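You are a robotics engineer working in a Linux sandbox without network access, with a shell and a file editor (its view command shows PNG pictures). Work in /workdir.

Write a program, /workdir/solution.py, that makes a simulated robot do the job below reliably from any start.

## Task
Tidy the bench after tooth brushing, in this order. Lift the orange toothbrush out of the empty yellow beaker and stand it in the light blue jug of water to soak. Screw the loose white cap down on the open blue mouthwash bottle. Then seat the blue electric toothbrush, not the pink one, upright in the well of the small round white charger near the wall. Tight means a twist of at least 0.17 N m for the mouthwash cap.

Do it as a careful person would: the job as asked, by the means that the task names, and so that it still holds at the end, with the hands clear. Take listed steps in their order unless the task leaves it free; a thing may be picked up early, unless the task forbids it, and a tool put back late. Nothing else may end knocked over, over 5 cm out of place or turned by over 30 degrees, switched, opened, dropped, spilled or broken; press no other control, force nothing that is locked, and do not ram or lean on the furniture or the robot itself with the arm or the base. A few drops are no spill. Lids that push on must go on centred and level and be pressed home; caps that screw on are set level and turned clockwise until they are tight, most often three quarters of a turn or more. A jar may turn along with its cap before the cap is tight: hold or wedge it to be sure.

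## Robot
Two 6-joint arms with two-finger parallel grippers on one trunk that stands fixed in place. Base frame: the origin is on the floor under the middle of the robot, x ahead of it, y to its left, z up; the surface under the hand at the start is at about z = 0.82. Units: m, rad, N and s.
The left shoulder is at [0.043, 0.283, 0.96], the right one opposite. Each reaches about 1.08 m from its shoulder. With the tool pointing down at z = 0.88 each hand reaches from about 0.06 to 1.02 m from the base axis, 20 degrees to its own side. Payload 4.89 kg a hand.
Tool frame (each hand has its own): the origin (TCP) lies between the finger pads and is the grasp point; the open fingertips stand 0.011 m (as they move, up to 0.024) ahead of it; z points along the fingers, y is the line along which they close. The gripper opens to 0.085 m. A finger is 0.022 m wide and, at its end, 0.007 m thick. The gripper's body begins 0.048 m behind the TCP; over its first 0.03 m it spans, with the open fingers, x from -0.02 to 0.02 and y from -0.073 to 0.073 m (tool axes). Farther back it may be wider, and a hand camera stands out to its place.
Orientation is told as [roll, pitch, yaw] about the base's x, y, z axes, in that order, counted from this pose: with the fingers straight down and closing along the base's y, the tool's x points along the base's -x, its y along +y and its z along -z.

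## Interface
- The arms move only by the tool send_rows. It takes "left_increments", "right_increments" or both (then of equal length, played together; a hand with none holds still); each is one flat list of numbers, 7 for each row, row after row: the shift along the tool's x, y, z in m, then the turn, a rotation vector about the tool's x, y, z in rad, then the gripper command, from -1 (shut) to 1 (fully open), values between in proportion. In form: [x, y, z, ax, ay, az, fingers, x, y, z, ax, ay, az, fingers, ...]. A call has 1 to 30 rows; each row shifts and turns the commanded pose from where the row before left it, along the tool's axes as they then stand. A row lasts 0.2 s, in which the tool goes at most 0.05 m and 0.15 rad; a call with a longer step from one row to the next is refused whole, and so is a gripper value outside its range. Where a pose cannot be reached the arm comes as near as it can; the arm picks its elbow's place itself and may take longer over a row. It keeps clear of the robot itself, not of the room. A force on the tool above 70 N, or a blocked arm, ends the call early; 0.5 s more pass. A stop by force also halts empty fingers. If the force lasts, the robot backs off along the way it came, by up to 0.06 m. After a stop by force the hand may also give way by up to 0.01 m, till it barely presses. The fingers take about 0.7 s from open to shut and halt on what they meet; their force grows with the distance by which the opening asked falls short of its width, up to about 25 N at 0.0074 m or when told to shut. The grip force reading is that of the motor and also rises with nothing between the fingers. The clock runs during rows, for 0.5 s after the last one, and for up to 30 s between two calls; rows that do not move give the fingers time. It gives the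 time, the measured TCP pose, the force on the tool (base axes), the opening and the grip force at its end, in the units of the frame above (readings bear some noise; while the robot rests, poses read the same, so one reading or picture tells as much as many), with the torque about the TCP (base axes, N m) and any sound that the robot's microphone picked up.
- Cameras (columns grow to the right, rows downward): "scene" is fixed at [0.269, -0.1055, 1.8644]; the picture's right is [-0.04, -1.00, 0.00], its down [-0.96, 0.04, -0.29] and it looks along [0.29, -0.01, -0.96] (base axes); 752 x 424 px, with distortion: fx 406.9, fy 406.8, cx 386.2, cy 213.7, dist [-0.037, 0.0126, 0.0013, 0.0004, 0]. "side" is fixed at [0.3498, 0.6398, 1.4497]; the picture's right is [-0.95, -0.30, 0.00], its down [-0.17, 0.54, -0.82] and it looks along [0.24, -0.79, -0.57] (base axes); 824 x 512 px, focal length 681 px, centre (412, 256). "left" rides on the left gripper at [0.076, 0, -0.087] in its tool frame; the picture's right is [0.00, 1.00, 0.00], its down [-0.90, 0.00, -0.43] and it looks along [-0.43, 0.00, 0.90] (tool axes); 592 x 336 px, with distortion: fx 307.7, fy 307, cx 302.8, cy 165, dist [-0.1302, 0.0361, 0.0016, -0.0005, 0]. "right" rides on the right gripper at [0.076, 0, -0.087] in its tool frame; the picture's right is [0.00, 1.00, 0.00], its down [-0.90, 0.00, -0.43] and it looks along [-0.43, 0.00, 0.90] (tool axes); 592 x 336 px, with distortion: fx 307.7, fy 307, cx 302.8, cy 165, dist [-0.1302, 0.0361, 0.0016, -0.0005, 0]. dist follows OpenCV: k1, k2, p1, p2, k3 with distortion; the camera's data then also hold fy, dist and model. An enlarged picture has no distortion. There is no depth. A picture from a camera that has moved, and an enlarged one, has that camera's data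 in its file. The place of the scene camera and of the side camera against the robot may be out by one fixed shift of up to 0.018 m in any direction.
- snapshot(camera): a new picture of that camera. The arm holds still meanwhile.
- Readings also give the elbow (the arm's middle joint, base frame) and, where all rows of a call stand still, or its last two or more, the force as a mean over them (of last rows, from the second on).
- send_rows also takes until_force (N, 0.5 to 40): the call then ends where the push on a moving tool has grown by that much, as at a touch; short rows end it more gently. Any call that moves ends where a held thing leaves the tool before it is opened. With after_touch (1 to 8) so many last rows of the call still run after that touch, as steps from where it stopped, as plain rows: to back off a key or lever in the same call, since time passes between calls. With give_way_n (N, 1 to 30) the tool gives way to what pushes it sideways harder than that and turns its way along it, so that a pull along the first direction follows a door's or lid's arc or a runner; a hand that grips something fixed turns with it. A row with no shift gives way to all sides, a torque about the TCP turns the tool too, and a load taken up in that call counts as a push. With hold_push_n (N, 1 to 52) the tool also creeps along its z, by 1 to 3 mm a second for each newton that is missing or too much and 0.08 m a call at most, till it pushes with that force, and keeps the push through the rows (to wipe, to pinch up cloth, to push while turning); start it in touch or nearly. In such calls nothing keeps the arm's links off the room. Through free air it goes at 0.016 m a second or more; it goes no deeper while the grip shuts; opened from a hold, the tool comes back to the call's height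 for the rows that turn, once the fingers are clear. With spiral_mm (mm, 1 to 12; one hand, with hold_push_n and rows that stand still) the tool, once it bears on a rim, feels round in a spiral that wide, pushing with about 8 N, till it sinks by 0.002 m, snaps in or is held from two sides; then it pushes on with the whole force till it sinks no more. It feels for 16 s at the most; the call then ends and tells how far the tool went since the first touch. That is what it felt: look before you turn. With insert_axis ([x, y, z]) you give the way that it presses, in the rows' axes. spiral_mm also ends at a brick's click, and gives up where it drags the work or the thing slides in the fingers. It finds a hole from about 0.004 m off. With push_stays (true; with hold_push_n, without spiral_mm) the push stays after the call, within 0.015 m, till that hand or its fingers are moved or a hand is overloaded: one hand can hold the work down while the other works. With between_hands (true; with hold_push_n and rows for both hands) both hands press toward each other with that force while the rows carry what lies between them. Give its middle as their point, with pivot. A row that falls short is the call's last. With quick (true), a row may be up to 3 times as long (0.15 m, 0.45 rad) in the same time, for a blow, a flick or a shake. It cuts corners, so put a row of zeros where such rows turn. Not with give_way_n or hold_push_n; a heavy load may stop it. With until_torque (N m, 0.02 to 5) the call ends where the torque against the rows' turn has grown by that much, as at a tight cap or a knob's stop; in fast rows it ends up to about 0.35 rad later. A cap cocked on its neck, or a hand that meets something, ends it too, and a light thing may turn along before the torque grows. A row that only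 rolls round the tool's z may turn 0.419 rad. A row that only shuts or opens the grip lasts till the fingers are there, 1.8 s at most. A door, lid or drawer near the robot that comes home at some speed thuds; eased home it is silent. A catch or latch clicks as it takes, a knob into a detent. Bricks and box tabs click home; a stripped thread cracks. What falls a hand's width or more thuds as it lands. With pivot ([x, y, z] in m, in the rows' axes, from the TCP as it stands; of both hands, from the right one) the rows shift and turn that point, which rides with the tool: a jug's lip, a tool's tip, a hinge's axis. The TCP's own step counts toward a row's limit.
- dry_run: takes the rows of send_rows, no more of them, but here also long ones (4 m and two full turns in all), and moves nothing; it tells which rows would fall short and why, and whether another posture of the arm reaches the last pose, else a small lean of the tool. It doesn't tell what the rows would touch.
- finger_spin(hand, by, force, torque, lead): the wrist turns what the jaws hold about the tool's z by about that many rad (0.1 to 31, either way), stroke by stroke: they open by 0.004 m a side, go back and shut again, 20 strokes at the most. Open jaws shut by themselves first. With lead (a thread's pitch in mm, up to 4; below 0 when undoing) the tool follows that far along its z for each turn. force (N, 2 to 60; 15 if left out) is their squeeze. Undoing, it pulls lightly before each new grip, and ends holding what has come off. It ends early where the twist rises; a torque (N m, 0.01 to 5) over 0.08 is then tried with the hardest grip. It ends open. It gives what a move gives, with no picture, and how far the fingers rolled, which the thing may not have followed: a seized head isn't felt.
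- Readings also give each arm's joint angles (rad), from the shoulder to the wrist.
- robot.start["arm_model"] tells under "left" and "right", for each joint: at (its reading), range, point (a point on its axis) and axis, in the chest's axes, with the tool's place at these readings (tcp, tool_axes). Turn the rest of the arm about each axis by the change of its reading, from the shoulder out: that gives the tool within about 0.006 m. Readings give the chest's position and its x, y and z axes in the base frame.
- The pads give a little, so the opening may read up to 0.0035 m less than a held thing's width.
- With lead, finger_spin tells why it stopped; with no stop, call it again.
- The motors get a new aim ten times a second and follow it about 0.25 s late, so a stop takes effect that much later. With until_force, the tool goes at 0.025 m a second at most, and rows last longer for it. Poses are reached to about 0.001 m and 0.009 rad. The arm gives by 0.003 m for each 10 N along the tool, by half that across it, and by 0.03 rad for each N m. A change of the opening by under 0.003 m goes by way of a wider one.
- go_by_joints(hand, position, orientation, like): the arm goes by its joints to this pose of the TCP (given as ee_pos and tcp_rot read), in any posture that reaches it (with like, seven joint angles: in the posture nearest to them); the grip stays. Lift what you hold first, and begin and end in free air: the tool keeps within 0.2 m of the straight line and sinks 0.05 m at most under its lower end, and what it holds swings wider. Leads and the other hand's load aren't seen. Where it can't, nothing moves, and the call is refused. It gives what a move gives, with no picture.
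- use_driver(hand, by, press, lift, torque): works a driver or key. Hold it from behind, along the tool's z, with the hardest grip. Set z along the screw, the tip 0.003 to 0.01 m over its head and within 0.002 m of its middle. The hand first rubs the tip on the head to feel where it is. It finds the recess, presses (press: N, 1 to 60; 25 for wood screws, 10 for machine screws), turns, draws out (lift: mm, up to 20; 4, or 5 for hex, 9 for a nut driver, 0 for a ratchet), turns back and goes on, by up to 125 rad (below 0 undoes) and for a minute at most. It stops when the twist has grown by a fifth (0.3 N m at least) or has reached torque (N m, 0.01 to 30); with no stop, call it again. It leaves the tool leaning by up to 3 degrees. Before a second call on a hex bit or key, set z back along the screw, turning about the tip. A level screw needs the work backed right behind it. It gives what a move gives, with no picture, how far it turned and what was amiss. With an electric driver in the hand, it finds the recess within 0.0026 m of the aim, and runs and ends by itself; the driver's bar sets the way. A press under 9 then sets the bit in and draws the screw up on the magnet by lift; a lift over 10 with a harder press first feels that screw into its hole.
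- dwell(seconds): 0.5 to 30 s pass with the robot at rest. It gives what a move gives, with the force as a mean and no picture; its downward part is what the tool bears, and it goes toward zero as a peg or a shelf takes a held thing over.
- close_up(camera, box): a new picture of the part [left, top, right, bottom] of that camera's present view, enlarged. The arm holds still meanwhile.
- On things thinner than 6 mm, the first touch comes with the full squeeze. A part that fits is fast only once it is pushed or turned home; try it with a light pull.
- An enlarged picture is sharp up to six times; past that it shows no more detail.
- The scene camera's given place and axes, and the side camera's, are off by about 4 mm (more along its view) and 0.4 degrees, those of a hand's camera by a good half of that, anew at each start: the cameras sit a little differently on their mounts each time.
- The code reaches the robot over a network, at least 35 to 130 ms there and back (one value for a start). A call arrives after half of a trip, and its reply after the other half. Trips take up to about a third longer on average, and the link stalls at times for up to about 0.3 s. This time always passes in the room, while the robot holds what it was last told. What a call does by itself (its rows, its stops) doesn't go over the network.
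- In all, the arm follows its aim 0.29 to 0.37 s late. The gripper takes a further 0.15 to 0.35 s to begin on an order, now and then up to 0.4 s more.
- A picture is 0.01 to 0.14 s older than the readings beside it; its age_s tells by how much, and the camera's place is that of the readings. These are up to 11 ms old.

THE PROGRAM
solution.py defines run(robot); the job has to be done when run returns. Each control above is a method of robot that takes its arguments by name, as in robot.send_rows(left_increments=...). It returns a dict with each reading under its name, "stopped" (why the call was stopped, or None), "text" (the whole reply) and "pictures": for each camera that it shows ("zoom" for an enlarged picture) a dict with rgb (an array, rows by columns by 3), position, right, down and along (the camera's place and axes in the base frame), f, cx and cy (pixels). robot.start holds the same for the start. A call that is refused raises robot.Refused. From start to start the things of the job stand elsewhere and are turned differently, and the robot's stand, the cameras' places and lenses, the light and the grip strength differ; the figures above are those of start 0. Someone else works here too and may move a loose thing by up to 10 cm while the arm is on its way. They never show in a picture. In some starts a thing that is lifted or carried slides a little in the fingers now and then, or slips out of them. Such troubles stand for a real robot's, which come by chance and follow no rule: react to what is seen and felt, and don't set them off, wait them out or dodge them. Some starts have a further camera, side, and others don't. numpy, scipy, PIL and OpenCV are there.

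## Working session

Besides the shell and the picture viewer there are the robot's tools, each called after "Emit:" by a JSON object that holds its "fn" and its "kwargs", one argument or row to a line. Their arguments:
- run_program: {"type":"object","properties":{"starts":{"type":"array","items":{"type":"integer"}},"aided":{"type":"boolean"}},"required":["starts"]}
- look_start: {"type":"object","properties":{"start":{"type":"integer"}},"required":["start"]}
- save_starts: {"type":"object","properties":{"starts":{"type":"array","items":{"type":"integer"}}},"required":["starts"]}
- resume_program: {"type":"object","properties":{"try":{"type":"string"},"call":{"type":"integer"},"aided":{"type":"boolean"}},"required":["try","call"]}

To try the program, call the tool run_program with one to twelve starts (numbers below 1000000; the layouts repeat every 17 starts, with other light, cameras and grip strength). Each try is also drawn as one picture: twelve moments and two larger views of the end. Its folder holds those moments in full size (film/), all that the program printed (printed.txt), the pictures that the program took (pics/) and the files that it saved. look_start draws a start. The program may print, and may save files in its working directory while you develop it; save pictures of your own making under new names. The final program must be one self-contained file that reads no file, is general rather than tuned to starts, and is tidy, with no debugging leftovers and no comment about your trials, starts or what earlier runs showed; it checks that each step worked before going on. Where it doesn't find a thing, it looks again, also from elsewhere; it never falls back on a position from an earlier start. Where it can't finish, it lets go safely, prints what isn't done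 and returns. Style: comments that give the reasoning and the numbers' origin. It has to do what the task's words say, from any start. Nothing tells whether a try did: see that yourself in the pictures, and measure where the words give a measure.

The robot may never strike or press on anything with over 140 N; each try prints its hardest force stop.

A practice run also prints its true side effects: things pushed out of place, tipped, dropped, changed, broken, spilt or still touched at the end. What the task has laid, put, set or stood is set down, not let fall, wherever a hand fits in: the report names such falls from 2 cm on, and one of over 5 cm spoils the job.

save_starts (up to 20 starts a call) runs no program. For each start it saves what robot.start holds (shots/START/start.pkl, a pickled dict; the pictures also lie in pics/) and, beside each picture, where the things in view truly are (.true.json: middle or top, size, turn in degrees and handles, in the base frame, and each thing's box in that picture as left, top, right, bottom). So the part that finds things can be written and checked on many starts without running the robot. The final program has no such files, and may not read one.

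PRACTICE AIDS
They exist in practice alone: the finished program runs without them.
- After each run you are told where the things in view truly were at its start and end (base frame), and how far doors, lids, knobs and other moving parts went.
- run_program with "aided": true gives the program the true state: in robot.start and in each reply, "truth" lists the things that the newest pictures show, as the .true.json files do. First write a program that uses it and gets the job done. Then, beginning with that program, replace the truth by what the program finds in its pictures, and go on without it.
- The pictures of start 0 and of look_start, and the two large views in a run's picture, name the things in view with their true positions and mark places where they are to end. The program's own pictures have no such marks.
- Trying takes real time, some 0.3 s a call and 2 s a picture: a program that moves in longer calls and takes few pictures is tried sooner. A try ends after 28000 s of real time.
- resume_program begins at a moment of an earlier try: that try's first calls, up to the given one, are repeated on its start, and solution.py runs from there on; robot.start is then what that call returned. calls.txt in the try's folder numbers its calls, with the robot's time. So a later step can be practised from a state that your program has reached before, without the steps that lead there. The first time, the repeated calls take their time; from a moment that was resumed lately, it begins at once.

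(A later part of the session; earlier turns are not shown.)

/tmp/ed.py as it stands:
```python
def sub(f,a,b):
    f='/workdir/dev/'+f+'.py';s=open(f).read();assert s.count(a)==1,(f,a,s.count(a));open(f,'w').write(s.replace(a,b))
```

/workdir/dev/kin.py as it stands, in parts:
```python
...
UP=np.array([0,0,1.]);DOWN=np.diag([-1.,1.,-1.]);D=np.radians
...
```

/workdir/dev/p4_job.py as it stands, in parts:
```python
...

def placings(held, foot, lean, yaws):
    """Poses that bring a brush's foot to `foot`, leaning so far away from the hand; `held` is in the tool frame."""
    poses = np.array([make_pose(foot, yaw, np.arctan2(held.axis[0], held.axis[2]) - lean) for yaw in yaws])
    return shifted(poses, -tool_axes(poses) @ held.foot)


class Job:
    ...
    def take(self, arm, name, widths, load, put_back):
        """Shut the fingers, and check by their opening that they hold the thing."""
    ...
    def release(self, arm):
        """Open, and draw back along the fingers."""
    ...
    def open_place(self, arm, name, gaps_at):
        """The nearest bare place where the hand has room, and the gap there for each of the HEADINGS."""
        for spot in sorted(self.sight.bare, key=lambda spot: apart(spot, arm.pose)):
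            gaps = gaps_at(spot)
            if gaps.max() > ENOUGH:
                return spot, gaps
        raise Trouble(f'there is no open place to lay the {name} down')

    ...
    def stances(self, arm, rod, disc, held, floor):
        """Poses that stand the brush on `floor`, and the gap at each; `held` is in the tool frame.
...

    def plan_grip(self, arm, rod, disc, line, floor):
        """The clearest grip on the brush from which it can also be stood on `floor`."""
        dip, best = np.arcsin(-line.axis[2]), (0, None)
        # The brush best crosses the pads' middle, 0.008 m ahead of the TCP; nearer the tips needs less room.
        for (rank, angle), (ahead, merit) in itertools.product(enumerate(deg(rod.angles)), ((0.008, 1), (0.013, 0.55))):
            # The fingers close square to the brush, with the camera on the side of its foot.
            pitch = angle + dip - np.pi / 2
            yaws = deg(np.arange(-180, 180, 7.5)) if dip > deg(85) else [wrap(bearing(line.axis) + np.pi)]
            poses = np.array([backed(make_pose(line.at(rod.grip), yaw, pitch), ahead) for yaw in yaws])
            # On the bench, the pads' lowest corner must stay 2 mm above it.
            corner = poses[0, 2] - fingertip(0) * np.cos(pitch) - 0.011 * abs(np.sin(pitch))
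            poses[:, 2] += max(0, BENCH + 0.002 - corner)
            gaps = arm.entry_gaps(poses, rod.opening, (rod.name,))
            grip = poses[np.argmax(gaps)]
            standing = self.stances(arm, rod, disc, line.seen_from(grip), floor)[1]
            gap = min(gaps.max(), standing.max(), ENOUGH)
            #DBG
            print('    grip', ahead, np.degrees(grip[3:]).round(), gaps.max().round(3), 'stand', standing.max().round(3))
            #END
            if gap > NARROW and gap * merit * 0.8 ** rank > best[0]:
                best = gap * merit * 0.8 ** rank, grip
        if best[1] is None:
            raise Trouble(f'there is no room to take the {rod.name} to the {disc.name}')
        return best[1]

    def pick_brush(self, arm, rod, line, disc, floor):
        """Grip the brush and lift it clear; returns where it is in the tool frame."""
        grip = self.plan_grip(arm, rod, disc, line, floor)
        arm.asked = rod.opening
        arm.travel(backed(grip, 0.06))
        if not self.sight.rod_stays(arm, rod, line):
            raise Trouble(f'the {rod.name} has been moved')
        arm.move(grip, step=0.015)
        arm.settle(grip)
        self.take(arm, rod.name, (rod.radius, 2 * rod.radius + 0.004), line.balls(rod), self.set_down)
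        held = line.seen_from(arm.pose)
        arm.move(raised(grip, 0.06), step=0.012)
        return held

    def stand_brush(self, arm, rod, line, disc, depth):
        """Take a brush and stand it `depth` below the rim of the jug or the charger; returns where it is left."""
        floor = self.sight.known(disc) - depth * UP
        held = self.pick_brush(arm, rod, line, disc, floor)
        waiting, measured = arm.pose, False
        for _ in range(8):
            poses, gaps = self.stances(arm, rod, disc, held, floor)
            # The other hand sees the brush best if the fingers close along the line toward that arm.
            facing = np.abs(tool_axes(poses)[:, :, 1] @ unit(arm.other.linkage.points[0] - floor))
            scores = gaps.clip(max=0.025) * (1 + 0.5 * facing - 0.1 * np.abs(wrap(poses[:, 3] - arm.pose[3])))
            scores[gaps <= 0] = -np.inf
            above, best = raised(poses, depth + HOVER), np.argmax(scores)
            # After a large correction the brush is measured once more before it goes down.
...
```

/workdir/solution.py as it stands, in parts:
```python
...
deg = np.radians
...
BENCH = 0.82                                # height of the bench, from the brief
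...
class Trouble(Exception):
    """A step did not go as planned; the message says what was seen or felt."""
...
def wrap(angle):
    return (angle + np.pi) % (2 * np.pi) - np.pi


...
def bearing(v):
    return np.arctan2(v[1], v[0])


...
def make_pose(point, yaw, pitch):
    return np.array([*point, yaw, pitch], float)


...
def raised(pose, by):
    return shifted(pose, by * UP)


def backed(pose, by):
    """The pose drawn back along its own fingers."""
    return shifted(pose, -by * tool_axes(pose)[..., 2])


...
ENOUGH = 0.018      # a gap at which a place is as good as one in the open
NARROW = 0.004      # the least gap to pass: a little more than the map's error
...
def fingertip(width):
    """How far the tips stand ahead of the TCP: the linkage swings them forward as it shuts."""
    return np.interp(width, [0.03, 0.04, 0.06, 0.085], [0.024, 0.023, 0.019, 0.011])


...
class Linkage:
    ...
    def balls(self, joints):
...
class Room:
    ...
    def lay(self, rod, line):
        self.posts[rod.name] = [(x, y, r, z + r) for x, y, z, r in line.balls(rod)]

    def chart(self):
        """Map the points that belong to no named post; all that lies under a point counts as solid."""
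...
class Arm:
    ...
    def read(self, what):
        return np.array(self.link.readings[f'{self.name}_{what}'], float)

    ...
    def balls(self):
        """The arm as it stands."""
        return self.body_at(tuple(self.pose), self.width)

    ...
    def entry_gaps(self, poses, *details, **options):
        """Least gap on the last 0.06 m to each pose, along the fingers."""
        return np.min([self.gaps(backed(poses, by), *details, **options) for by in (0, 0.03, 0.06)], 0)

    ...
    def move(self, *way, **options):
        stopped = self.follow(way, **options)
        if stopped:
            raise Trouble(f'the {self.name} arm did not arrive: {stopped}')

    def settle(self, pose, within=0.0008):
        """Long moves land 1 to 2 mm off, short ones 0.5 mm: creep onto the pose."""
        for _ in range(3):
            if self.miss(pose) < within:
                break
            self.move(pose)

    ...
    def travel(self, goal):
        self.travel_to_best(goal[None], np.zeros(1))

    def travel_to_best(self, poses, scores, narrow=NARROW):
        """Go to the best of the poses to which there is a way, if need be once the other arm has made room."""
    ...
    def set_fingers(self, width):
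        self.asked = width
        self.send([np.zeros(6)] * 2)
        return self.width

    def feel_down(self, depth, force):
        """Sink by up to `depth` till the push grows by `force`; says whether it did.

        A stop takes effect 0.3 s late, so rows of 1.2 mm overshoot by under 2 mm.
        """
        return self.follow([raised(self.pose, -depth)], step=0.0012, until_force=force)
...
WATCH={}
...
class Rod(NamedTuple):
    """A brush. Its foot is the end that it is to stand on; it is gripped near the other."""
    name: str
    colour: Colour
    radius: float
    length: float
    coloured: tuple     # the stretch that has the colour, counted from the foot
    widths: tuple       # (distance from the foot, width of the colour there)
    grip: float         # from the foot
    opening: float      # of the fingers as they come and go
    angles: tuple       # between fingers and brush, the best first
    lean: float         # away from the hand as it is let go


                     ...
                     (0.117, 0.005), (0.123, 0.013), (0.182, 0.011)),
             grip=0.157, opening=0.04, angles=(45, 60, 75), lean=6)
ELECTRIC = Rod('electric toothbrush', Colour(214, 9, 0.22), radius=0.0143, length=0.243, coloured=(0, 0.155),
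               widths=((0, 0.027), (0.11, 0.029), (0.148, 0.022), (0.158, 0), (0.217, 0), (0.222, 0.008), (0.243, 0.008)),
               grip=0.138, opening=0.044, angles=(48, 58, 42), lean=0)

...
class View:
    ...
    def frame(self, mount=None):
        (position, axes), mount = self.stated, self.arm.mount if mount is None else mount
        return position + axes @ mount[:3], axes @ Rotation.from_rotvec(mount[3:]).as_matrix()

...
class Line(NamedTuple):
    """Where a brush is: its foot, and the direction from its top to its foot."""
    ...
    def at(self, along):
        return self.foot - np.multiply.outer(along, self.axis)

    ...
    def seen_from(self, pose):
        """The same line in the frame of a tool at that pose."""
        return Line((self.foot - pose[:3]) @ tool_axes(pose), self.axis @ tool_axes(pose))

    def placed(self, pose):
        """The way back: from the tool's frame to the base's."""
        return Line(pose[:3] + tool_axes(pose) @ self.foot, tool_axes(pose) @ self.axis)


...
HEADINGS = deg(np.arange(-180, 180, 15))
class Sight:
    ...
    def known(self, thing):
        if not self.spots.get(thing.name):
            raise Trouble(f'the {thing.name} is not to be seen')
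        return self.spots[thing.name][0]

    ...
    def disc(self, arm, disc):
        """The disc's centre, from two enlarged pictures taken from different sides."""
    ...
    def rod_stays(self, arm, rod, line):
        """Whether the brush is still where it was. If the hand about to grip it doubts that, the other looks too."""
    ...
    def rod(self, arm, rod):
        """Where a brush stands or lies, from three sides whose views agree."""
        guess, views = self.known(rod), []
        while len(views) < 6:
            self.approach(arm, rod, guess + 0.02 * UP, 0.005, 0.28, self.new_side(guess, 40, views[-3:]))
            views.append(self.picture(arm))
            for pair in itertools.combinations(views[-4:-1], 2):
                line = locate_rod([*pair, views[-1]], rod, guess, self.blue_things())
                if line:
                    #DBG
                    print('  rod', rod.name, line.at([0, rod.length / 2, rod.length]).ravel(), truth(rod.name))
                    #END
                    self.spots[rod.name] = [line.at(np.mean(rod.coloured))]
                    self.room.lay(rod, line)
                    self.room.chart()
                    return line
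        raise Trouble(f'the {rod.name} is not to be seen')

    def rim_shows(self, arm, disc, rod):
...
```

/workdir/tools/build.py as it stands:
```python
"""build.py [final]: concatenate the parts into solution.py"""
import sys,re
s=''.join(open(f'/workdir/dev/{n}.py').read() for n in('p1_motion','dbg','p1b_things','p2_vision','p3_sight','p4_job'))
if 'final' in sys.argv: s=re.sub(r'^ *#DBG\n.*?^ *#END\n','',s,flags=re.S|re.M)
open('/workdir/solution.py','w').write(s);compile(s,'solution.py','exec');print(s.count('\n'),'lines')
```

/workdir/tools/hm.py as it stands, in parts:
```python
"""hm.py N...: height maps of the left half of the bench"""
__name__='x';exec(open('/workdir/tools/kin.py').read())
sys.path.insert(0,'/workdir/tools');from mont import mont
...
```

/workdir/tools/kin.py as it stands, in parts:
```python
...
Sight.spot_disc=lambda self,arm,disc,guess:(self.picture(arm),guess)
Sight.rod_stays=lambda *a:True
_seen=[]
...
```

```bash
cd /workdir && python3 - <<'EOF'
exec(open('/tmp/ed.py').read())
sub('p4_job','''def placings(held''','''def brush_grips(line, along, angle, ahead):
    """Grips `along` from a brush's foot, with the fingers at `angle` to it and the brush `ahead` of the TCP."""
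    # The fingers close square to the brush, with the camera on the side of its foot.
    dip = np.arcsin(-line.axis[2])
    pitch = angle + dip - np.pi / 2
    yaws = deg(np.arange(-180, 180, 7.5)) if dip > deg(85) else [wrap(bearing(line.axis) + np.pi)]
    poses = np.array([backed(make_pose(line.at(along), yaw, pitch), ahead) for yaw in yaws])
    # On the bench, the pads' lowest corner must stay 2 mm above it.
    corner = poses[0, 2] - fingertip(0) * np.cos(pitch) - 0.011 * abs(np.sin(pitch))
    return raised(poses, max(0, BENCH + 0.002 - corner))


def placings(held''')
s=open('dev/p4_job.py').read()
a=s.index('    def plan_grip(');b=s.index('        waiting, measured = arm.pose, False')
s=s[:a]+'''    def plan_grip(self, arm, rod, disc, line, floor):
        """The clearest grip on the brush from which it can also be stood on `floor`, or None."""
        best = 0, None
        # The brush best crosses the pads' middle, 0.008 m ahead of the TCP; nearer the tips needs less room.
        for (rank, angle), (ahead, merit) in itertools.product(enumerate(rod.angles), ((0.008, 1), (0.013, 0.55))):
            poses = brush_grips(line, rod.grip, deg(angle), ahead)
            gaps = arm.entry_gaps(poses, rod.opening, (rod.name,))
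            grip = poses[np.argmax(gaps)]
            standing = self.stances(arm, rod, disc, line.seen_from(grip), floor)[1]
            gap = min(gaps.max(), standing.max(), ENOUGH)
            #DBG
            print('    grip', ahead, np.degrees(grip[3:]).round(), gaps.max().round(3), 'stand', standing.max().round(3))
            #END
            if gap > NARROW and gap * merit * 0.8 ** rank > best[0]:
                best = gap * merit * 0.8 ** rank, grip
        return best[1]

    def pick_brush(self, arm, rod, line, grip):
        """Grip the brush and lift it clear; returns where it is in the tool frame."""
        arm.asked = rod.opening
        arm.travel(backed(grip, 0.06))
        if not self.sight.rod_stays(arm, rod, line):
            raise Trouble(f'the {rod.name} has been moved')
        arm.move(grip, step=0.015)
        arm.settle(grip)
        self.take(arm, rod.name, (rod.radius / 2, 2 * rod.radius + 0.004), line.balls(rod), self.set_down)
        held = line.seen_from(arm.pose)
        arm.move(raised(grip, 0.06), step=0.012)
        return held

    def lay_out(self, arm, rod, line):
        """Take a brush wherever the hand gets at it, best near its middle, and lay it where it can be gripped well."""
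        def layings(spot):
            return placings(Line(held.at(along), held.axis), spot + rod.radius * UP, np.pi / 2, HEADINGS)

        def gaps_at(spot):
            poses = layings(spot)
            later = np.vstack([brush_grips(held.placed(pose), rod.grip, deg(rod.angles[0]), 0.008) for pose in poses])
            return np.minimum(arm.entry_gaps(poses, rod.opening), arm.entry_gaps(later, rod.opening, ('load',)))
        choices = [(along, grip) for along in np.arange(0.04, rod.grip + 0.01, 0.015) for angle in range(45, 136, 15)
                   for grip in brush_grips(line, along, deg(angle), 0.013)]
        gaps = arm.entry_gaps(np.array([grip for _, grip in choices]), rod.opening, (rod.name,))
        if gaps.max() < NARROW:
            raise Trouble(f'there is no room to grip the {rod.name}')
        tolls = [0.1 * abs(along - rod.balance) + 0.003 * abs(grip[4]) for along, grip in choices]
        along, grip = choices[np.argmax(np.where(gaps >= NARROW, gaps.clip(max=ENOUGH) - tolls, -np.inf))]
        held = self.pick_brush(arm, rod, line, grip)
        spot, gaps = self.open_place(arm, rod.name, gaps_at)
        arm.travel_to_best(raised(layings(spot), 0.05), np.where(gaps > ENOUGH, gaps, -np.inf))
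        arm.feel_down(0.06, 2)
        line = held.placed(arm.pose)
        self.release(arm)
        self.sight.note_rod(rod, line)

    def stand_brush(self, arm, rod, line, disc, depth):
        """Take a brush and stand it `depth` below the rim of the jug or the charger; returns where it is left."""
        floor = self.sight.known(disc) - depth * UP
        grip = self.plan_grip(arm, rod, disc, line, floor)
        if grip is None and -line.axis[2] < np.cos(deg(20)):       # it has fallen into a narrow place
            self.lay_out(arm, rod, line)
            line = self.sight.rod(arm, rod)
            grip = self.plan_grip(arm, rod, disc, line, floor)
        if grip is None:
            raise Trouble(f'there is no room to take the {rod.name} to the {disc.name}')
        held = self.pick_brush(arm, rod, line, grip)
'''+s[b:]
open('dev/p4_job.py','w').write(s)
sub('p3_sight','''                    self.spots[rod.name] = [line.at(np.mean(rod.coloured))]
                    self.room.lay(rod, line)
                    self.room.chart()
                    return line
        raise Trouble(f'the {rod.name} is not to be seen')
''','''                    return self.note_rod(rod, line)
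        raise Trouble(f'the {rod.name} is not to be seen')

    def note_rod(self, rod, line):
        self.spots[rod.name] = [line.at(np.mean(rod.coloured))]
        self.room.lay(rod, line)
        self.room.chart()
        return line
''')
sub('p1b_things','''    grip: float         # from the foot
''','''    balance: float      # where its weight acts, judged by its shape; from the foot
    grip: float         # from the foot
''')
sub('p1b_things','             grip=0.157','             balance=0.11, grip=0.157')
sub('p1b_things','               grip=0.138','               balance=0.08, grip=0.138')
EOF
cat > dev/x7.py <<'EOF'


# practice only: let go of a thing part way through its carry
_follow = Arm.follow
def follow(self, way, *a, **k):
    w = WATCH.get(self)
    if not hasattr(self.link, 'drops'):
        rng = np.random.default_rng(int(abs(self.link.robot.start['left_ee_pos'][0]) * 1e4 + abs(self.link.robot.start['right_ee_pos'][1]) * 1e5))
        self.link.drops = {n: rng.integers(1, 4) for n in DROP}; print('DROPS', self.link.drops)
    d = self.link.drops
    if w and w[0] in d and self.load is not None:
        d[w[0]] -= 1
        if d[w[0]] < 0:
            del d[w[0]]; self.set_fingers(.045); self.set_fingers(0); print('DROPPED', w[0], self.pose)
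            return 'the held thing left the tool'
    return _follow(self, way, *a, **k)
Arm.follow = follow
DROP = ['orange toothbrush', 'cap']
EOF
python3 tools/build.py && cat dev/x7.py >> solution.py
cat /tmp/k.sh; python3 - <<'EOF'
s=open('/workdir/tools/kin.py').read()
s=s.replace("Sight.rod_stays=","Sight.cap_is_hollow=lambda *a:False\nSight.rod_stays=");open('/workdir/tools/kin.py','w').write(s)
EOF
python3 tools/kin.py 1 6
```

```text
1962 lines
cd /workdir; (python3 tools/kin.py $1 0 1 2 3 4 5 6 7 > /tmp/a.txt 2>&1 &  python3 tools/kin.py $1 8 9 10 11 12 13 14 16 > /tmp/b.txt 2>&1; wait); cat /tmp/a.txt /tmp/b.txt | while read n rest; do echo "$n $rest |$(grep ' plan ' out/kin$n.txt | tail -1 | cut -c9-) $(grep -o 'time .*' out/kin$n.txt) $(grep '  grip' out/kin$n.txt | tail -3 | sed 's/  *grip//' | tr '\n' ' ')"; done
1 soak ok 6s min 0.013 noroute 0 | cap_ ok 5s min 0.023 noroute 0 | dock ok 7s min 0.024 noroute 0 t 271.8 calls 134
6 soak ok 7s min 0.013 noroute 0 | cap_ ok 5s min 0.022 noroute 0 | dock ok 5s min 0.009 noroute 0 t 286.6 calls 152
```

Emit:
{"fn": "run_program", "kwargs": {
  "starts": [18,28,32,33,23,26],
  "aided": true
}}

```text
start 18: the program ran to its end; ended at 795 s after 606 calls; force stops 0; side effects: none; picture: runs/020_start18/film.png
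truly, at the start (base frame, m): toothbrush middle [0.45, -0.122, 0.918], turned -90.0 degrees; mouthwash bottle middle [0.337, 0.166, 0.874], turned -31.0 degrees; electric toothbrush middle [0.72, 0.15, 0.941], turned -90.0 degrees; toothbrush charger well top [0.841, 0.112, 0.834], turned -84.0 degrees; mouthwash cap middle [0.605, 0.17, 0.982], turned -90.0 degrees; nail polish cap middle [0.6, -0.1, 0.858], turned -90.0 degrees; hand soap pump middle [0.604, 0.05, 0.975], slid to -0.0 (shut 0.0, open 0.012); wax pot middle [0.64, -0.272, 0.864], turned -110.0 degrees; mouthwash bottle middle [0.605, 0.17, 0.904], turned -90.0 degrees; nail polish bottle middle [0.6, -0.1, 0.837], turned -90.0 degrees; beaker middle [0.45, -0.12, 0.865], turned -90.0 degrees; gel nail tip middle [0.69, -0.083, 0.849], turned -90.0 degrees; gel nail tip middle [0.69, -0.064, 0.849], turned -90.0 degrees; toothbrush key middle [0.703, 0.15, 0.92], slid to -0.0 (shut 0.0, open 0.003); wax warmer dial middle [0.768, -0.245, 0.857], turned to 0.0 degrees (shut 0.0, open 180.0); gel nail tip middle [0.69, -0.045, 0.849], turned -90.0 degrees
truly, at the end (base frame, m): toothbrush middle [0.35, -0.483, 0.91], turned 21.0 degrees; mouthwash bottle middle [0.336, 0.166, 0.874], turned -31.0 degrees; electric toothbrush middle [0.84, 0.114, 0.955], turned -57.0 degrees; toothbrush charger well top [0.841, 0.112, 0.834], turned -84.0 degrees; water jug middle [0.355, -0.471, 0.895], turned 101.0 degrees; lipstick cap middle [0.59, -0.47, 0.871], turned -90.0 degrees; towel tongs middle [0.572, -0.655, 0.828], turned -90.0 degrees; folded glasses middle [0.6, 0.52, 0.841], turned -85.0 degrees
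truly, parts that move: hand soap pump slides from 0 (shut) to 12 (open) mm: -0 at the start, -0 to -0 on the way, -0 at the end; toothbrush key slides from 0 (shut) to 3 (open) mm: -0 at the start, -0 to -0 on the way, -0 at the end; wax warmer dial turns from 0 (shut) to 180 (open) degrees: 0 at the start, 0 to 0 on the way, 0 at the end; nail lamp key slides from 0 (shut) to 3 (open) mm: -0 at the start, -0 to -0 on the way, -0 at the end; sun cream flip lid turns from 0 (shut) to 150 (open) degrees: -0 at the start, -0 to -0 on the way, -0 at the end; hand cream flip lid turns from 0 (shut) to 150 (open) degrees: -0 at the start, -0 to -0 on the way, -0 at the end; hand cream flip lid turns from 0 (shut) to 150 (open) degrees: -0 at the start, -0 to -0 on the way, -0 at the end; hand cream flip lid turns from 0 (shut) to 150 (open) degrees: -0 at the start, -0 to -0 on the way, -0 at the end
DROPS {'orange toothbrush': np.int64(2), 'cap': np.int64(1)}
  SLID orange toothbrush [136.1  -4.1 174.7] t 207.8 w 0.0 ([0.35, -0.483, 0.91], 21.0, 69)
DROPPED orange toothbrush [ 0.3472 -0.4867  1.2013 -3.037   0.675 ]
Trouble in standing the orange toothbrush in the jug: the right arm did not arrive: the held thing left the to
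DONE soak_brush 334.4 96
  SLID orange toothbrush [ 328.5   73.5 -287.6] t 406.8 w 0.0298 ([0.35, -0.483, 0.91], 21.0, 69)
  SLID cap [ 0.1  0.  30. ] t 412.1 w 0.0001 ([0.419, 0.029, 0.829], -90.0, 0)
DROPPED cap [0.419  0.0294 0.8791 1.573  0.002 ]
Trouble in screwing the cap down on the mouthwash bottle: the right arm did not arrive: the held thing left th
  SLID cap [  0.5   0.7 148.8] t 421.1 w 0.0001 ([0.419, 0.029, 0.829], -90.0, 0)
  SLID cap [  -1.1   -0.9 -179. ] t 610.4 w 0.0294 ([0.419, 0.029, 0.829], -90.0, 0)
DONE cap_bottle 674.4 158
DONE dock_brush 780.1 170
The bench is tidy.

start 28: the program ran to its end; ended at 808 s after 583 calls; force stops 0; side effects: none; picture: runs/020_start28/film.png
truly, at the start (base frame, m): toothbrush middle [0.45, -0.072, 0.918], turned -90.0 degrees; mouthwash bottle middle [0.602, 0.3, 0.874], turned -122.0 degrees; electric toothbrush middle [0.72, 0.2, 0.941], turned -90.0 degrees; toothbrush charger well top [0.875, 0.175, 0.834], turned -90.0 degrees; mouthwash cap middle [0.605, 0.22, 0.982], turned -90.0 degrees; nail polish cap middle [0.6, -0.05, 0.858], turned -90.0 degrees; beaker middle [0.45, -0.07, 0.865], turned -90.0 degrees; hand soap pump middle [0.604, 0.1, 0.975], slid to -0.0 (shut 0.0, open 0.012); water jug middle [0.437, -0.281, 0.895], turned 177.0 degrees; nail polish bottle middle [0.6, -0.05, 0.837], turned -90.0 degrees; wax pot middle [0.64, -0.222, 0.864], turned -110.0 degrees; mouthwash bottle middle [0.605, 0.22, 0.904], turned -90.0 degrees; gel nail tip middle [0.69, -0.033, 0.849], turned -90.0 degrees; toothbrush key middle [0.703, 0.2, 0.92], slid to -0.0 (shut 0.0, open 0.003); gel nail tip middle [0.69, -0.014, 0.849], turned -90.0 degrees; gel nail tip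 middle [0.69, 0.005, 0.849], turned -90.0 degrees
truly, at the end (base frame, m): toothbrush middle [0.457, -0.261, 0.914], turned -85.0 degrees; mouthwash bottle middle [0.601, 0.3, 0.874], turned -120.0 degrees; electric toothbrush middle [0.875, 0.174, 0.955], turned -22.0 degrees; toothbrush charger well top [0.875, 0.175, 0.834], turned -90.0 degrees; towel tongs middle [0.572, -0.605, 0.828], turned -90.0 degrees; folded glasses middle [0.6, 0.57, 0.841], turned -85.0 degrees; lipstick cap middle [0.59, -0.42, 0.871], turned -90.0 degrees; sprung arm of the tongs middle [0.598, -0.62, 0.828], turned to 12.0 degrees (shut 0.0, open 12.0)
truly, parts that move: hand soap pump slides from 0 (shut) to 12 (open) mm: -0 at the start, -0 to -0 on the way, -0 at the end; toothbrush key slides from 0 (shut) to 3 (open) mm: -0 at the start, -0 to -0 on the way, -0 at the end; wax warmer dial turns from 0 (shut) to 180 (open) degrees: 0 at the start, 0 to 0 on the way, 0 at the end; sprung arm of the tongs turns from 0 (shut) to 12 (open) degrees: 12 at the start, 12 to 12 on the way, 12 at the end; sun cream flip lid turns from 0 (shut) to 150 (open) degrees: -0 at the start, -0 to -0 on the way, -0 at the end; nail lamp key slides from 0 (shut) to 3 (open) mm: -0 at the start, -0 to -0 on the way, -0 at the end; makeup mirror head turns from 0 (shut) to 35 (open) degrees: -0 at the start, -0 to -0 on the way, -0 at the end; straightener arm turns from -9 (shut) to 0 (open) degrees: -9 at the start, -9 to -9 on the way, -9 at the end
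DROPS {'orange toothbrush': np.int64(3), 'cap': np.int64(3)}
  SLID orange toothbrush [126.4  11.6 175.1] t 205.8 w 0.0 ([0.457, -0.261, 0.914], -85.0, 80)
DROPPED orange toothbrush [ 0.4617 -0.2733  1.2018  0.7305  0.676 ]
Trouble in standing the orange toothbrush in the jug: the right arm did not arrive: the held thing left the to
DONE soak_brush 340.2 96
  SLID cap [-3.9 -0.5 31.1] t 371.1 w 0.0003 ([0.433, 0.138, 0.829], -30.0, 0)
DROPPED cap [ 0.4405  0.1494  0.8795 -2.096   0.    ]
Trouble in screwing the cap down on the mouthwash bottle: the left arm did not arrive: the held thing left the
  SLID cap [ -0.1  -0.  149.7] t 374.1 w 0.0003 ([0.433, 0.138, 0.829], -30.0, 0)
  SLID cap [ 18.2 205.5 -69.8] t 553.2 w 0.0434 ([0.433, 0.138, 0.829], -30.0, 0)
  SLID bottle [ 5.2  0.6 -1.1] t 565.4 w 0.0429 ([0.501, 0.301, 0.874], -120.0, 0)
  SLID orange toothbrush [-396.3 -347.3 -291.5] t 595.1 w 0.0296 ([0.457, -0.261, 0.914], -85.0, 80)
DONE cap_bottle 677.3 154
  SLID electric toothbrush [3.3 0.5 2.3] t 773.1 w 0.0257 ([0.874, 0.175, 1.03], -22.0, 0)
DONE dock_brush 792.2 165
The bench is tidy.

start 32: the program ran to its end; ended at 912 s after 642 calls; force stops 0; side effects: bench brush was dropped, not set down; picture: runs/020_start32/film.png
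truly, at the start (base frame, m): toothbrush middle [0.5, -0.072, 0.918], turned -90.0 degrees; mouthwash bottle middle [0.531, 0.423, 0.874], turned 110.0 degrees; electric toothbrush middle [0.77, 0.2, 0.941], turned -90.0 degrees; toothbrush charger well top [0.909, 0.179, 0.834], turned 124.0 degrees; mouthwash cap middle [0.655, 0.22, 0.982], turned -90.0 degrees; mouthwash bottle middle [0.655, 0.22, 0.904], turned -90.0 degrees; hand soap pump middle [0.654, 0.1, 0.975], slid to -0.0 (shut 0.0, open 0.012); beaker middle [0.5, -0.07, 0.865], turned -90.0 degrees; toothbrush key middle [0.753, 0.2, 0.92], slid to -0.0 (shut 0.0, open 0.003); nail polish cap middle [0.65, -0.05, 0.858], turned -90.0 degrees; toothbrush key middle [0.753, 0.135, 0.92], slid to -0.0 (shut 0.0, open 0.003); nail polish bottle middle [0.65, -0.05, 0.837], turned -90.0 degrees; wax pot middle [0.69, -0.222, 0.864], turned -110.0 degrees; hand soap bottle middle [0.665, 0.1, 0.886], turned -90.0 degrees; electric toothbrush middle [0.77, 0.135, 0.941], turned -90.0 degrees; gel nail tip middle [0.74, -0.033, 0.849], turned -90.0 degrees
truly, at the end (base frame, m): toothbrush middle [0.451, -0.442, 0.908], turned -126.0 degrees; mouthwash bottle middle [0.531, 0.421, 0.874], turned 110.0 degrees; electric toothbrush middle [0.908, 0.179, 0.955], turned -22.0 degrees; toothbrush charger well top [0.909, 0.179, 0.834], turned 124.0 degrees; water jug middle [0.465, -0.457, 0.895], turned -19.0 degrees; mouthwash cap middle [0.531, 0.421, 0.923], turned 7.0 degrees
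truly, parts that move: hand soap pump slides from 0 (shut) to 12 (open) mm: -0 at the start, -0 to -0 on the way, -0 at the end; toothbrush key slides from 0 (shut) to 3 (open) mm: -0 at the start, -0 to -0 on the way, -0 at the end; baby oil flip cap turns from 0 (shut) to 150 (open) degrees: -0 at the start, -0 to -0 on the way, -0 at the end; nail lamp key slides from 0 (shut) to 3 (open) mm: -0 at the start, -0 to -0 on the way, -0 at the end; makeup mirror head turns from 0 (shut) to 35 (open) degrees: -0 at the start, -0 to -0 on the way, -0 at the end; wax warmer dial turns from 0 (shut) to 180 (open) degrees: 0 at the start, 0 to 0 on the way, 0 at the end; straightener arm turns from -9 (shut) to 0 (open) degrees: -9 at the start, -9 to -9 on the way, -9 at the end; steamer nozzle turns from 0 (shut) to 45 (open) degrees: -0 at the start, -0 to -0 on the way, -0 at the end
DROPS {'orange toothbrush': np.int64(2), 'cap': np.int64(1)}
  SLID orange toothbrush [204.    5.6 248.8] t 180.1 w 0.0 ([0.451, -0.442, 0.908], -126.0, 86)
DROPPED orange toothbrush [ 0.4608 -0.4437  1.2996  0.7332  0.686 ]
Trouble in standing the orange toothbrush in the jug: the right arm did not arrive: the held thing left the to
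DONE soak_brush 304.6 90
  SLID orange toothbrush [-370.2 -515.2 -361.5] t 422.2 w 0.0296 ([0.451, -0.442, 0.908], -126.0, 86)
  SLID cap [-0.1  0.  30.9] t 427.4 w 0.0 ([0.471, 0.081, 0.829], -91.0, 0)
DROPPED cap [ 0.471   0.081   0.8791 -0.264  -0.002 ]
Trouble in screwing the cap down on the mouthwash bottle: the right arm did not arrive: the held thing left th
  SLID cap [  0.2   0.  -29.5] t 693.0 w 0.0296 ([0.471, 0.082, 0.829], -91.0, 0)
DONE cap_bottle 782.3 194
DONE dock_brush 896.5 204
The bench is tidy.

start 33: the program ran to its end; ended at 1265 s after 1069 calls; force stops 0; side effects: none; picture: runs/020_start33/film.png
truly, at the start (base frame, m): toothbrush middle [0.5, -0.122, 0.918], turned -90.0 degrees; mouthwash bottle middle [0.603, 0.287, 0.874], turned 1.0 degrees; electric toothbrush middle [0.77, 0.15, 0.941], turned -90.0 degrees; toothbrush charger well top [0.866, 0.126, 0.834], turned -171.0 degrees; mouthwash cap middle [0.655, 0.17, 0.982], turned -90.0 degrees; hand soap pump middle [0.654, 0.05, 0.975], slid to -0.0 (shut 0.0, open 0.012); mouthwash bottle middle [0.655, 0.17, 0.904], turned -90.0 degrees; wax pot middle [0.69, -0.272, 0.864], turned -110.0 degrees; nail polish cap middle [0.65, -0.1, 0.858], turned -90.0 degrees; water jug middle [0.466, -0.394, 0.895], turned -56.0 degrees; beaker middle [0.5, -0.12, 0.865], turned -90.0 degrees; nail polish bottle middle [0.65, -0.1, 0.837], turned -90.0 degrees; makeup sponge middle [0.655, -0.4, 0.834]; toothbrush key middle [0.753, 0.15, 0.92], slid to -0.0 (shut 0.0, open 0.003); lipstick cap middle [0.64, -0.47, 0.871], turned -90.0 degrees; wax warmer dial middle [0.818, -0.245, 0.857], turned to 0.0 degrees (shut 0.0, open 180.0)
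truly, at the end (base frame, m): toothbrush middle [0.474, -0.362, 0.913], turned -122.0 degrees; mouthwash bottle middle [0.601, 0.285, 0.874], turned 0.0 degrees; electric toothbrush middle [0.866, 0.126, 0.955], turned -58.0 degrees; toothbrush charger well top [0.866, 0.126, 0.834], turned -171.0 degrees; water jug middle [0.466, -0.394, 0.895], turned -56.0 degrees
truly, parts that move: hand soap pump slides from 0 (shut) to 12 (open) mm: -0 at the start, -0 to -0 on the way, -0 at the end; toothbrush key slides from 0 (shut) to 3 (open) mm: -0 at the start, -0 to -0 on the way, -0 at the end; wax warmer dial turns from 0 (shut) to 180 (open) degrees: 0 at the start, 0 to 0 on the way, 0 at the end; nail lamp key slides from 0 (shut) to 3 (open) mm: -0 at the start, -0 to -0 on the way, -0 at the end; makeup mirror head turns from 0 (shut) to 35 (open) degrees: -0 at the start, -0 to -0 on the way, -0 at the end; straightener arm turns from -9 (shut) to 0 (open) degrees: -9 at the start, -9 to -9 on the way, -9 at the end; steamer nozzle turns from 0 (shut) to 45 (open) degrees: -0 at the start, -0 to -0 on the way, -0 at the end; steamer switch turns from -9 (shut) to 9 (open) degrees: -9 at the start, -9 to -9 on the way, -9 at the end
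DROPS {'orange toothbrush': np.int64(2), 'cap': np.int64(3)}
  SLID orange toothbrush [-165.7   74.1  106.1] t 166.9 w 0.0 ([0.425, -0.077, 0.826], -84.0, 90)
DROPPED orange toothbrush [ 0.4986 -0.0508  1.0201  1.571  -0.777 ]
Trouble in standing the orange toothbrush in the jug: the right arm did not arrive: the held thing left the to
  SLID orange toothbrush [-105.7   -0.5  108.5] t 169.7 w 0.0 ([0.425, -0.077, 0.826], -84.0, 90)
  SLID orange toothbrush [ 272.3  -77.3 -211. ] t 324.2 w 0.0079 ([0.424, -0.077, 0.826], -85.0, 89)
DONE soak_brush 387.8 102
  SLID cap [-0.1 -0.8 42.7] t 487.3 w 0.0 ([0.601, 0.238, 0.925], -91.0, 0)
DROPPED cap [ 0.6015  0.2388  0.9883 -0.265  -0.002 ]
Trouble in screwing the cap down on the mouthwash bottle: the right arm did not arrive: the held thing left th
Trouble in screwing the cap down on the mouthwash bottle: the cap is not to be seen.
Trouble in screwing the cap down on the mouthwash bottle: the cap is not to be seen.
Trouble in screwing the cap down on the mouthwash bottle: the cap is not to be seen.
DONE dock_brush 1249.6 312
Not done: screwing the cap down on the mouthwash bottle.

start 23: the program ran to its end; ended at 1098 s after 813 calls; force stops 0; side effects: bench brush was dropped, not set down; picture: runs/020_start23/film.png
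truly, at the start (base frame, m): toothbrush middle [0.45, -0.072, 0.918], turned -90.0 degrees; jug top [0.444, -0.49, 0.824], turned 30.0 degrees; mouthwash bottle middle [0.461, 0.37, 0.874], turned 112.0 degrees; electric toothbrush middle [0.72, 0.2, 0.941], turned -90.0 degrees; nail polish cap middle [0.6, -0.05, 0.858], turned -90.0 degrees; beaker middle [0.45, -0.07, 0.865], turned -90.0 degrees; mouthwash cap middle [0.605, 0.22, 0.982], turned -90.0 degrees; hand soap pump middle [0.604, 0.1, 0.975], slid to -0.0 (shut 0.0, open 0.012); wax pot middle [0.64, -0.222, 0.864], turned -110.0 degrees; folded glasses middle [0.6, 0.57, 0.841], turned -85.0 degrees; nail polish bottle middle [0.6, -0.05, 0.837], turned -90.0 degrees; UV start key middle [0.792, 0.455, 0.865], slid to -0.0 (shut 0.0, open 0.003); comb middle [0.715, 0.46, 0.822], turned -82.0 degrees; gel nail tip middle [0.69, -0.033, 0.849], turned -90.0 degrees; jade bangle middle [0.705, 0.59, 0.825], turned -90.0 degrees; gel nail tip middle [0.69, -0.014, 0.849], turned -90.0 degrees
truly, at the end (base frame, m): toothbrush middle [0.453, -0.49, 0.908], turned -152.0 degrees; mouthwash bottle middle [0.461, 0.37, 0.874], turned 113.0 degrees; electric toothbrush middle [0.971, 0.12, 0.959], turned 35.0 degrees; toothbrush charger well top [0.977, 0.133, 0.838], turned 32.0 degrees; water jug middle [0.458, -0.482, 0.895], turned 30.0 degrees; mouthwash cap middle [0.461, 0.37, 0.923], turned 8.0 degrees; towel tongs middle [0.572, -0.605, 0.828], turned -90.0 degrees; folded glasses middle [0.6, 0.57, 0.841], turned -85.0 degrees; lipstick cap middle [0.59, -0.42, 0.871], turned -90.0 degrees
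truly, parts that move: hand soap pump slides from 0 (shut) to 12 (open) mm: -0 at the start, -0 to -0 on the way, -0 at the end; UV start key slides from 0 (shut) to 3 (open) mm: -0 at the start, -0 to -0 on the way, -0 at the end; wax warmer dial turns from 0 (shut) to 180 (open) degrees: 0 at the start, 0 to 0 on the way, 0 at the end; sprung arm of the tongs turns from 0 (shut) to 12 (open) degrees: 12 at the start, 12 to 12 on the way, 12 at the end; toothbrush key slides from 0 (shut) to 3 (open) mm: -0 at the start, -0 to -0 on the way, -0 at the end; sun cream flip lid turns from 0 (shut) to 150 (open) degrees: -0 at the start, -0 to -0 on the way, -0 at the end; hand cream flip lid turns from 0 (shut) to 150 (open) degrees: -0 at the start, -0 to -0 on the way, -0 at the end; baby oil flip cap turns from 0 (shut) to 150 (open) degrees: -0 at the start, -0 to -0 on the way, -0 at the end
DROPS {'orange toothbrush': np.int64(3), 'cap': np.int64(3)}
  SLID orange toothbrush [168.9  -7.2 203.7] t 188.3 w 0.0 ([0.453, -0.49, 0.908], -152.0, 83)
DROPPED orange toothbrush [ 0.4539 -0.4822  1.2429  0.6324  0.688 ]
Trouble in standing the orange toothbrush in the jug: the right arm did not arrive: the held thing left the to
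DONE soak_brush 320.2 97
  SLID cap [-2.6  4.9 90. ] t 347.1 w 0.0 ([0.418, 0.076, 0.829], -90.0, 0)
DROPPED cap [ 0.4323  0.0821  0.9389 -3.14    0.003 ]
Trouble in screwing the cap down on the mouthwash bottle: the left arm did not arrive: the held thing left the
  SLID cap [  1.1   2.  150.9] t 350.0 w 0.0 ([0.418, 0.076, 0.829], -90.0, 0)
  SLID cap [   2.    -7.7 -241.5] t 499.5 w 0.0294 ([0.418, 0.077, 0.829], -90.0, 0)
  SLID cap [ 3.3 -0.2 -2.3] t 526.8 w 0.0297 ([0.437, 0.145, 0.852], -29.0, 55)
  SLID cap [6.6 0.3 7.2] t 545.6 w 0.0298 ([0.439, 0.149, 0.835], -31.0, 89)
Trouble in screwing the cap down on the mouthwash bottle: the cap is not to be seen.
  SLID cap [-0.9 -0.7  3.9] t 749.4 w 0.0292 ([0.438, 0.209, 0.829], 19.0, 179)
  SLID orange toothbrush [-578.3 -590.9 -311.3] t 884.2 w 0.0296 ([0.453, -0.49, 0.908], -152.0, 83)
DONE cap_bottle 969.6 202
DONE dock_brush 1084.0 213
The bench is tidy.

start 26: the program ran to its end; ended at 1066 s after 769 calls; force stops 0; side effects: none; picture: runs/020_start26/film.png
truly, at the start (base frame, m): toothbrush middle [0.5, -0.072, 0.918], turned -90.0 degrees; jug top [0.477, -0.501, 0.824], turned -43.0 degrees; mouthwash bottle middle [0.46, 0.249, 0.874], turned 67.0 degrees; electric toothbrush middle [0.77, 0.2, 0.941], turned -90.0 degrees; toothbrush charger well top [0.925, 0.175, 0.834], turned -90.0 degrees; mouthwash cap middle [0.655, 0.22, 0.982], turned -90.0 degrees; beaker middle [0.5, -0.07, 0.865], turned -90.0 degrees; nail polish cap middle [0.65, -0.05, 0.858], turned -90.0 degrees; hand soap pump middle [0.654, 0.1, 0.975], slid to -0.0 (shut 0.0, open 0.012); nail polish bottle middle [0.65, -0.05, 0.837], turned -90.0 degrees; mouthwash bottle middle [0.655, 0.22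, 0.904], turned -90.0 degrees; wax pot middle [0.69, -0.222, 0.864], turned -110.0 degrees; gel nail tip middle [0.74, -0.033, 0.849], turned -90.0 degrees; hand soap bottle middle [0.665, 0.1, 0.886], turned -90.0 degrees; gel nail tip middle [0.74, -0.014, 0.849], turned -90.0 degrees; gel nail tip middle [0.74, 0.005, 0.849], turned -90.0 degrees
truly, at the end (base frame, m): toothbrush middle [0.487, -0.502, 0.908], turned -155.0 degrees; mouthwash bottle middle [0.461, 0.248, 0.874], turned 69.0 degrees; electric toothbrush middle [0.926, 0.176, 0.955], turned -20.0 degrees; toothbrush charger well top [0.925, 0.175, 0.834], turned -90.0 degrees; water jug middle [0.489, -0.512, 0.895], turned -43.0 degrees
truly, parts that move: hand soap pump slides from 0 (shut) to 12 (open) mm: -0 at the start, -0 to -0 on the way, -0 at the end; toothbrush key slides from 0 (shut) to 3 (open) mm: -0 at the start, -0 to -0 on the way, -0 at the end; sun cream flip lid turns from 0 (shut) to 150 (open) degrees: -0 at the start, -0 to -0 on the way, -0 at the end; hand cream flip lid turns from 0 (shut) to 150 (open) degrees: -0 at the start, -0 to -0 on the way, -0 at the end; baby oil flip cap turns from 0 (shut) to 150 (open) degrees: -0 at the start, -0 to -0 on the way, -0 at the end; nail lamp key slides from 0 (shut) to 3 (open) mm: -0 at the start, -0 to -0 on the way, -0 at the end; makeup mirror head turns from 0 (shut) to 35 (open) degrees: -0 at the start, -0 to -0 on the way, -0 at the end; wax warmer dial turns from 0 (shut) to 180 (open) degrees: 0 at the start, 0 to 0 on the way, 0 at the end
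DROPS {'orange toothbrush': np.int64(3), 'cap': np.int64(1)}
  SLID orange toothbrush [126.2  -7.6 159.9] t 215.8 w 0.0 ([0.487, -0.502, 0.908], -155.0, 85)
DROPPED orange toothbrush [ 0.4851 -0.4926  1.1833  0.6307  0.677 ]
  SLID orange toothbrush [11.8  0.1 16.4] t 217.2 w 0.0 ([0.487, -0.502, 0.908], -155.0, 85)
Trouble in standing the orange toothbrush in the jug: the orange toothbrush is not to be seen at the hand.
DONE soak_brush 391.9 112
Trouble in screwing the cap down on the mouthwash bottle: the right arm did not arrive: it fell short.
  SLID cap [-22.9  45.9  30.3] t 580.4 w 0.0 ([0.447, 0.034, 0.829], 39.0, 180)
DROPPED cap [0.4813 0.0805 0.8786 3.1412 0.004 ]
Trouble in screwing the cap down on the mouthwash bottle: the left arm did not arrive: the held thing left the
  SLID cap [  3.    0.7 148.6] t 583.4 w 0.0 ([0.447, 0.034, 0.829], 39.0, 180)
  SLID cap [  31.9  -46.3 -178.9] t 729.4 w 0.0294 ([0.447, 0.034, 0.829], 39.0, 180)
  SLID cap [0.1 0.2 5.6] t 750.8 w 0.0298 ([0.44, 0.09, 0.829], 115.0, 180)
  SLID orange toothbrush [ 406.   -43.5 -288.4] t 861.6 w 0.0294 ([0.487, -0.502, 0.908], -155.0, 85)
DONE cap_bottle 933.3 211
DONE dock_brush 1051.0 222
The bench is tidy.
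```

```bash
cd /workdir && grep -v "travel to\|mid_plane\|  rod \|calibrate" runs/020_start23/dbg.txt | awk '/DROPPED cap/{p=1} p' | head -60 | cut -c1-190; echo ======; grep -B14 -A3 "fell short" runs/020_start26/dbg.txt | cut -c1-190
```

```text
DROPPED cap [ 0.4323  0.0821  0.9389 -3.14    0.003 ]
Trouble in screwing the cap down on the mouthwash bottle: the left arm did not arrive: the held thing left the tool.
  SLID cap [  1.1   2.  150.9] t 350.0 w 0.0 ([0.418, 0.076, 0.829], -90.0, 0)
  survey jug [([0.44, -0.483, 0.97], 0.65)] ([0.444, -0.49, 0.824], 30.0, None)
  survey bottle [([0.461, 0.37, 0.928], 0.98)] ([0.461, 0.37, 0.874], 112.0, 0)
  survey cap [([0.417, 0.075, 0.838], None), ([0.417, 0.075, 0.838], 0.95), ([0.701, 0.583, 0.838], 0.81)] ([0.418, 0.076, 0.829], -90.0, 0)
  survey charger [([0.978, 0.132, 0.86], 0.73), ([1.015, 0.675, 0.86], 0.64), ([1.014, -0.391, 0.86], 0.64)] ([0.976, 0.134, 0.837], 34.0, None)
  survey orange toothbrush [] ([0.453, -0.49, 0.908], -152.0, 83)
  survey electric toothbrush [([0.72, 0.2, 0.899], None)] ([0.72, 0.2, 0.941], -90.0, 0)
  wall 1.046863176429019
     fit cap [0.4287 0.0763 0.0114] on 34 of 55
  SLID cap [   2.    -7.7 -241.5] t 499.5 w 0.0294 ([0.418, 0.077, 0.829], -90.0, 0)
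   stopped: stopped in row 11 (left hand): the force on the tool changed by as much as was asked; the commanded pose now lies on the row's line, as far along as t
  SLID cap [ 3.3 -0.2 -2.3] t 526.8 w 0.0297 ([0.437, 0.145, 0.852], -29.0, 55)
   stopped: stopped in row 17 (left hand): the force on the tool changed by as much as was asked; the commanded pose now lies on the row's line, as far along as t
  tipped 0.0297 ([0.44, 0.15, 0.838], -29.0, 90) [-0.0082 -0.0002  0.0173] [0.4403 0.1502 0.8267] -119.99999999999999
  SLID cap [6.6 0.3 7.2] t 545.6 w 0.0298 ([0.439, 0.149, 0.835], -31.0, 89)
   stopped: stopped in row 16 (left hand): the force on the tool changed by as much as was asked; the commanded pose now lies on the row's line, as far along as t
  tipped 0.0298 ([0.44, 0.151, 0.829], -27.0, 179) [-0.0009 -0.0003  0.0238] [0.4401 0.1507 0.8275] -119.99999999999999
     fit cap [0.4132 0.1566 0.0153] on 9 of 40
     fit cap [0.3895 0.2078 0.014 ] on 21 of 56
     fit cap [0.4743 0.1858 0.0168] on 15 of 39
     fit cap [0.5373 0.2382 0.014 ] on 13 of 38
     fit cap [0.4926 0.1607 0.015 ] on 10 of 35
     fit cap [0.3707 0.0401 0.0154] on 15 of 43
Trouble in screwing the cap down on the mouthwash bottle: the cap is not to be seen.
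  survey jug [([0.441, -0.482, 0.97], 0.61)] ([0.444, -0.49, 0.824], 30.0, None)
  survey bottle [([0.461, 0.37, 0.928], 0.99), ([0.909, 0.654, 0.928], 0.3)] ([0.461, 0.37, 0.874], 112.0, 0)
  survey cap [([0.441, 0.15, 0.838], None), ([0.792, -0.4, 0.838], 0.5)] ([0.44, 0.151, 0.829], -27.0, 179)
  survey charger [([0.978, 0.132, 0.86], 0.7), ([1.014, -0.39, 0.86], 0.66)] ([0.976, 0.134, 0.837], 34.0, None)
  survey orange toothbrush [] ([0.453, -0.49, 0.908], -152.0, 83)
  survey electric toothbrush [([0.719, 0.199, 0.899], None)] ([0.72, 0.2, 0.941], -90.0, 0)
  wall 1.0469016016356651
     fit cap [0.4403 0.1508 0.0128] on 68 of 90
   stopped: stopped in row 11 (left hand): the force on the tool changed by as much as was asked; the commanded pose now lies on the row's line, as far along as t
  SLID cap [-0.9 -0.7  3.9] t 749.4 w 0.0292 ([0.438, 0.209, 0.829], 19.0, 179)
   stopped: stopped in row 10 (left hand): the force on the tool changed by as much as was asked; the commanded pose now lies on the row's line, as far along as t
  tipped 0.0292 ([0.44, 0.209, 0.835], -45.0, 90) [-0.0014  0.0001  0.0245] [0.4404 0.2095 0.8337] -135.0
   stopped: stopped in row 13 (left hand): the force on the tool changed by as much as was asked; the commanded pose now lies on the row's line, as far along as t
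  tipped 0.0299 ([0.439, 0.209, 0.83], -90.0, 4) [ 0.0001 -0.0008  0.0262] [0.4401 0.209  0.8309] -135.0
     fit cap [0.4384 0.2092 0.0146] on 80 of 90
     fit cap [0.4388 0.2093 0.0146] on 77 of 90
  disc cap left [0.4387 0.2093 0.8381] miss 0.18 ([0.439, 0.209, 0.829], -90.0, 0)
     fit bottle [0.4609 0.3704 0.0108] on 80 of 90
     fit bottle [0.4611 0.3702 0.0109] on 82 of 90
  disc bottle left [0.461  0.3702 0.9283] miss 0.12 ([0.461, 0.37, 0.874], 112.0, 0)
    plan left [ 0.    -0.025] [120. -70. 120. -70.] bound 0.007 strokes 0.007 picks 0.021 gap 0.007
    plan left [ 0.   -0.05] [120. -70. 120. -70.] bound 0.018 strokes 0.021 picks 0.021 gap 0.018
  hold left [0.456  0.3789 0.87  ] [120. -70.] [0.456  0.3289 0.87  ] [120. -70.] first -29.999999999999996 time 1.2
     fit bottle [0.4616 0.3705 0.0109] on 84 of 90
  stays bottle [0.4616 0.3705 0.9283] [0.461  0.3702 0.9283] ([0.461, 0.37, 0.874], 112.0, 0)
   stopped: stopped in row 4 (left hand): the force on the tool changed by as much as was asked; the commanded pose now lies on the row's line, as far along as th
     fit bottle [0.4618 0.3193 0.011 ] on 61 of 90
     fit bottle [0.462  0.3226 0.011 ] on 89 of 90
  disc bottle right [0.4613 0.3201 0.9301] miss 0.07 ([0.461, 0.321, 0.874], 113.0, 0)
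     fit cap [0.4393 0.2089 0.0147] on 63 of 90
     fit cap [0.4393 0.2086 0.0151] on 53 of 90
  disc cap right [0.4392 0.2087 0.8386] miss 0.09 ([0.439, 0.209, 0.829], -90.0, 0)
     fit cap [0.4396 0.2084 0.0148] on 61 of 90
  stays cap [0.4396 0.2084 0.8386] [0.4392 0.2087 0.8386] ([0.439, 0.209, 0.829], -90.0, 0)
======
     fit cap [0.4693 0.0799 0.0147] on 76 of 90
   left travel to [0.464 0.099 0.959] [-75.  -1.] gaps [0.04] t 402.2
     fit cap [0.4696 0.0803 0.0147] on 71 of 90
  disc cap left [0.4698 0.0799 0.837 ] miss 0.0 ([0.47, 0.08, 0.829], -90.0, 0)
   left travel to [0.455 0.265 1.041] [-75.  -1.] gaps [0.04] t 406.0
     fit bottle [0.4598 0.2489 0.0108] on 87 of 90
   left travel to [0.444 0.249 1.041] [ 0. -1.] gaps [0.04] t 408.7
     fit bottle [0.4597 0.2491 0.0109] on 90 of 90
  disc bottle left [0.4597 0.249  0.9281] miss 0.1 ([0.46, 0.249, 0.874], 67.0, 0)
    plan left [0. 0.] [-135.   58. -135.   58.] bound 0.018 strokes 0.016 picks 0.021 gap 0.016
    plan left [0. 0.] [ 45. -70.  45. -70.] bound 0.018 strokes 0.021 picks 0.021 gap 0.018
  hold left [0.4668 0.2561 0.87  ] [ 45. -70.] [0.4668 0.2561 0.87  ] [ 45. -70.] first 75.0 time 0.3
   left travel to [0.507 0.296 0.891] [ 45. -70.] gaps [0.04, 0.04] t 412.4
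   right travel to [0.446 0.225 1.067] [60. -1.] gaps [0.04, 0.04, 0.031] t 418.0
Trouble in screwing the cap down on the mouthwash bottle: the right arm did not arrive: it fell short.
   left travel to [0.35 0.6  1.2 ] [0. 0.] gaps [0.04] t 425.0
   right travel to [ 0.35 -0.6   1.2 ] [0. 0.] gaps [0.04] t 428.6
   right travel to [ 0.371 -0.48   1.239] [ 0. -4.] gaps [0.04] t 432.0
```

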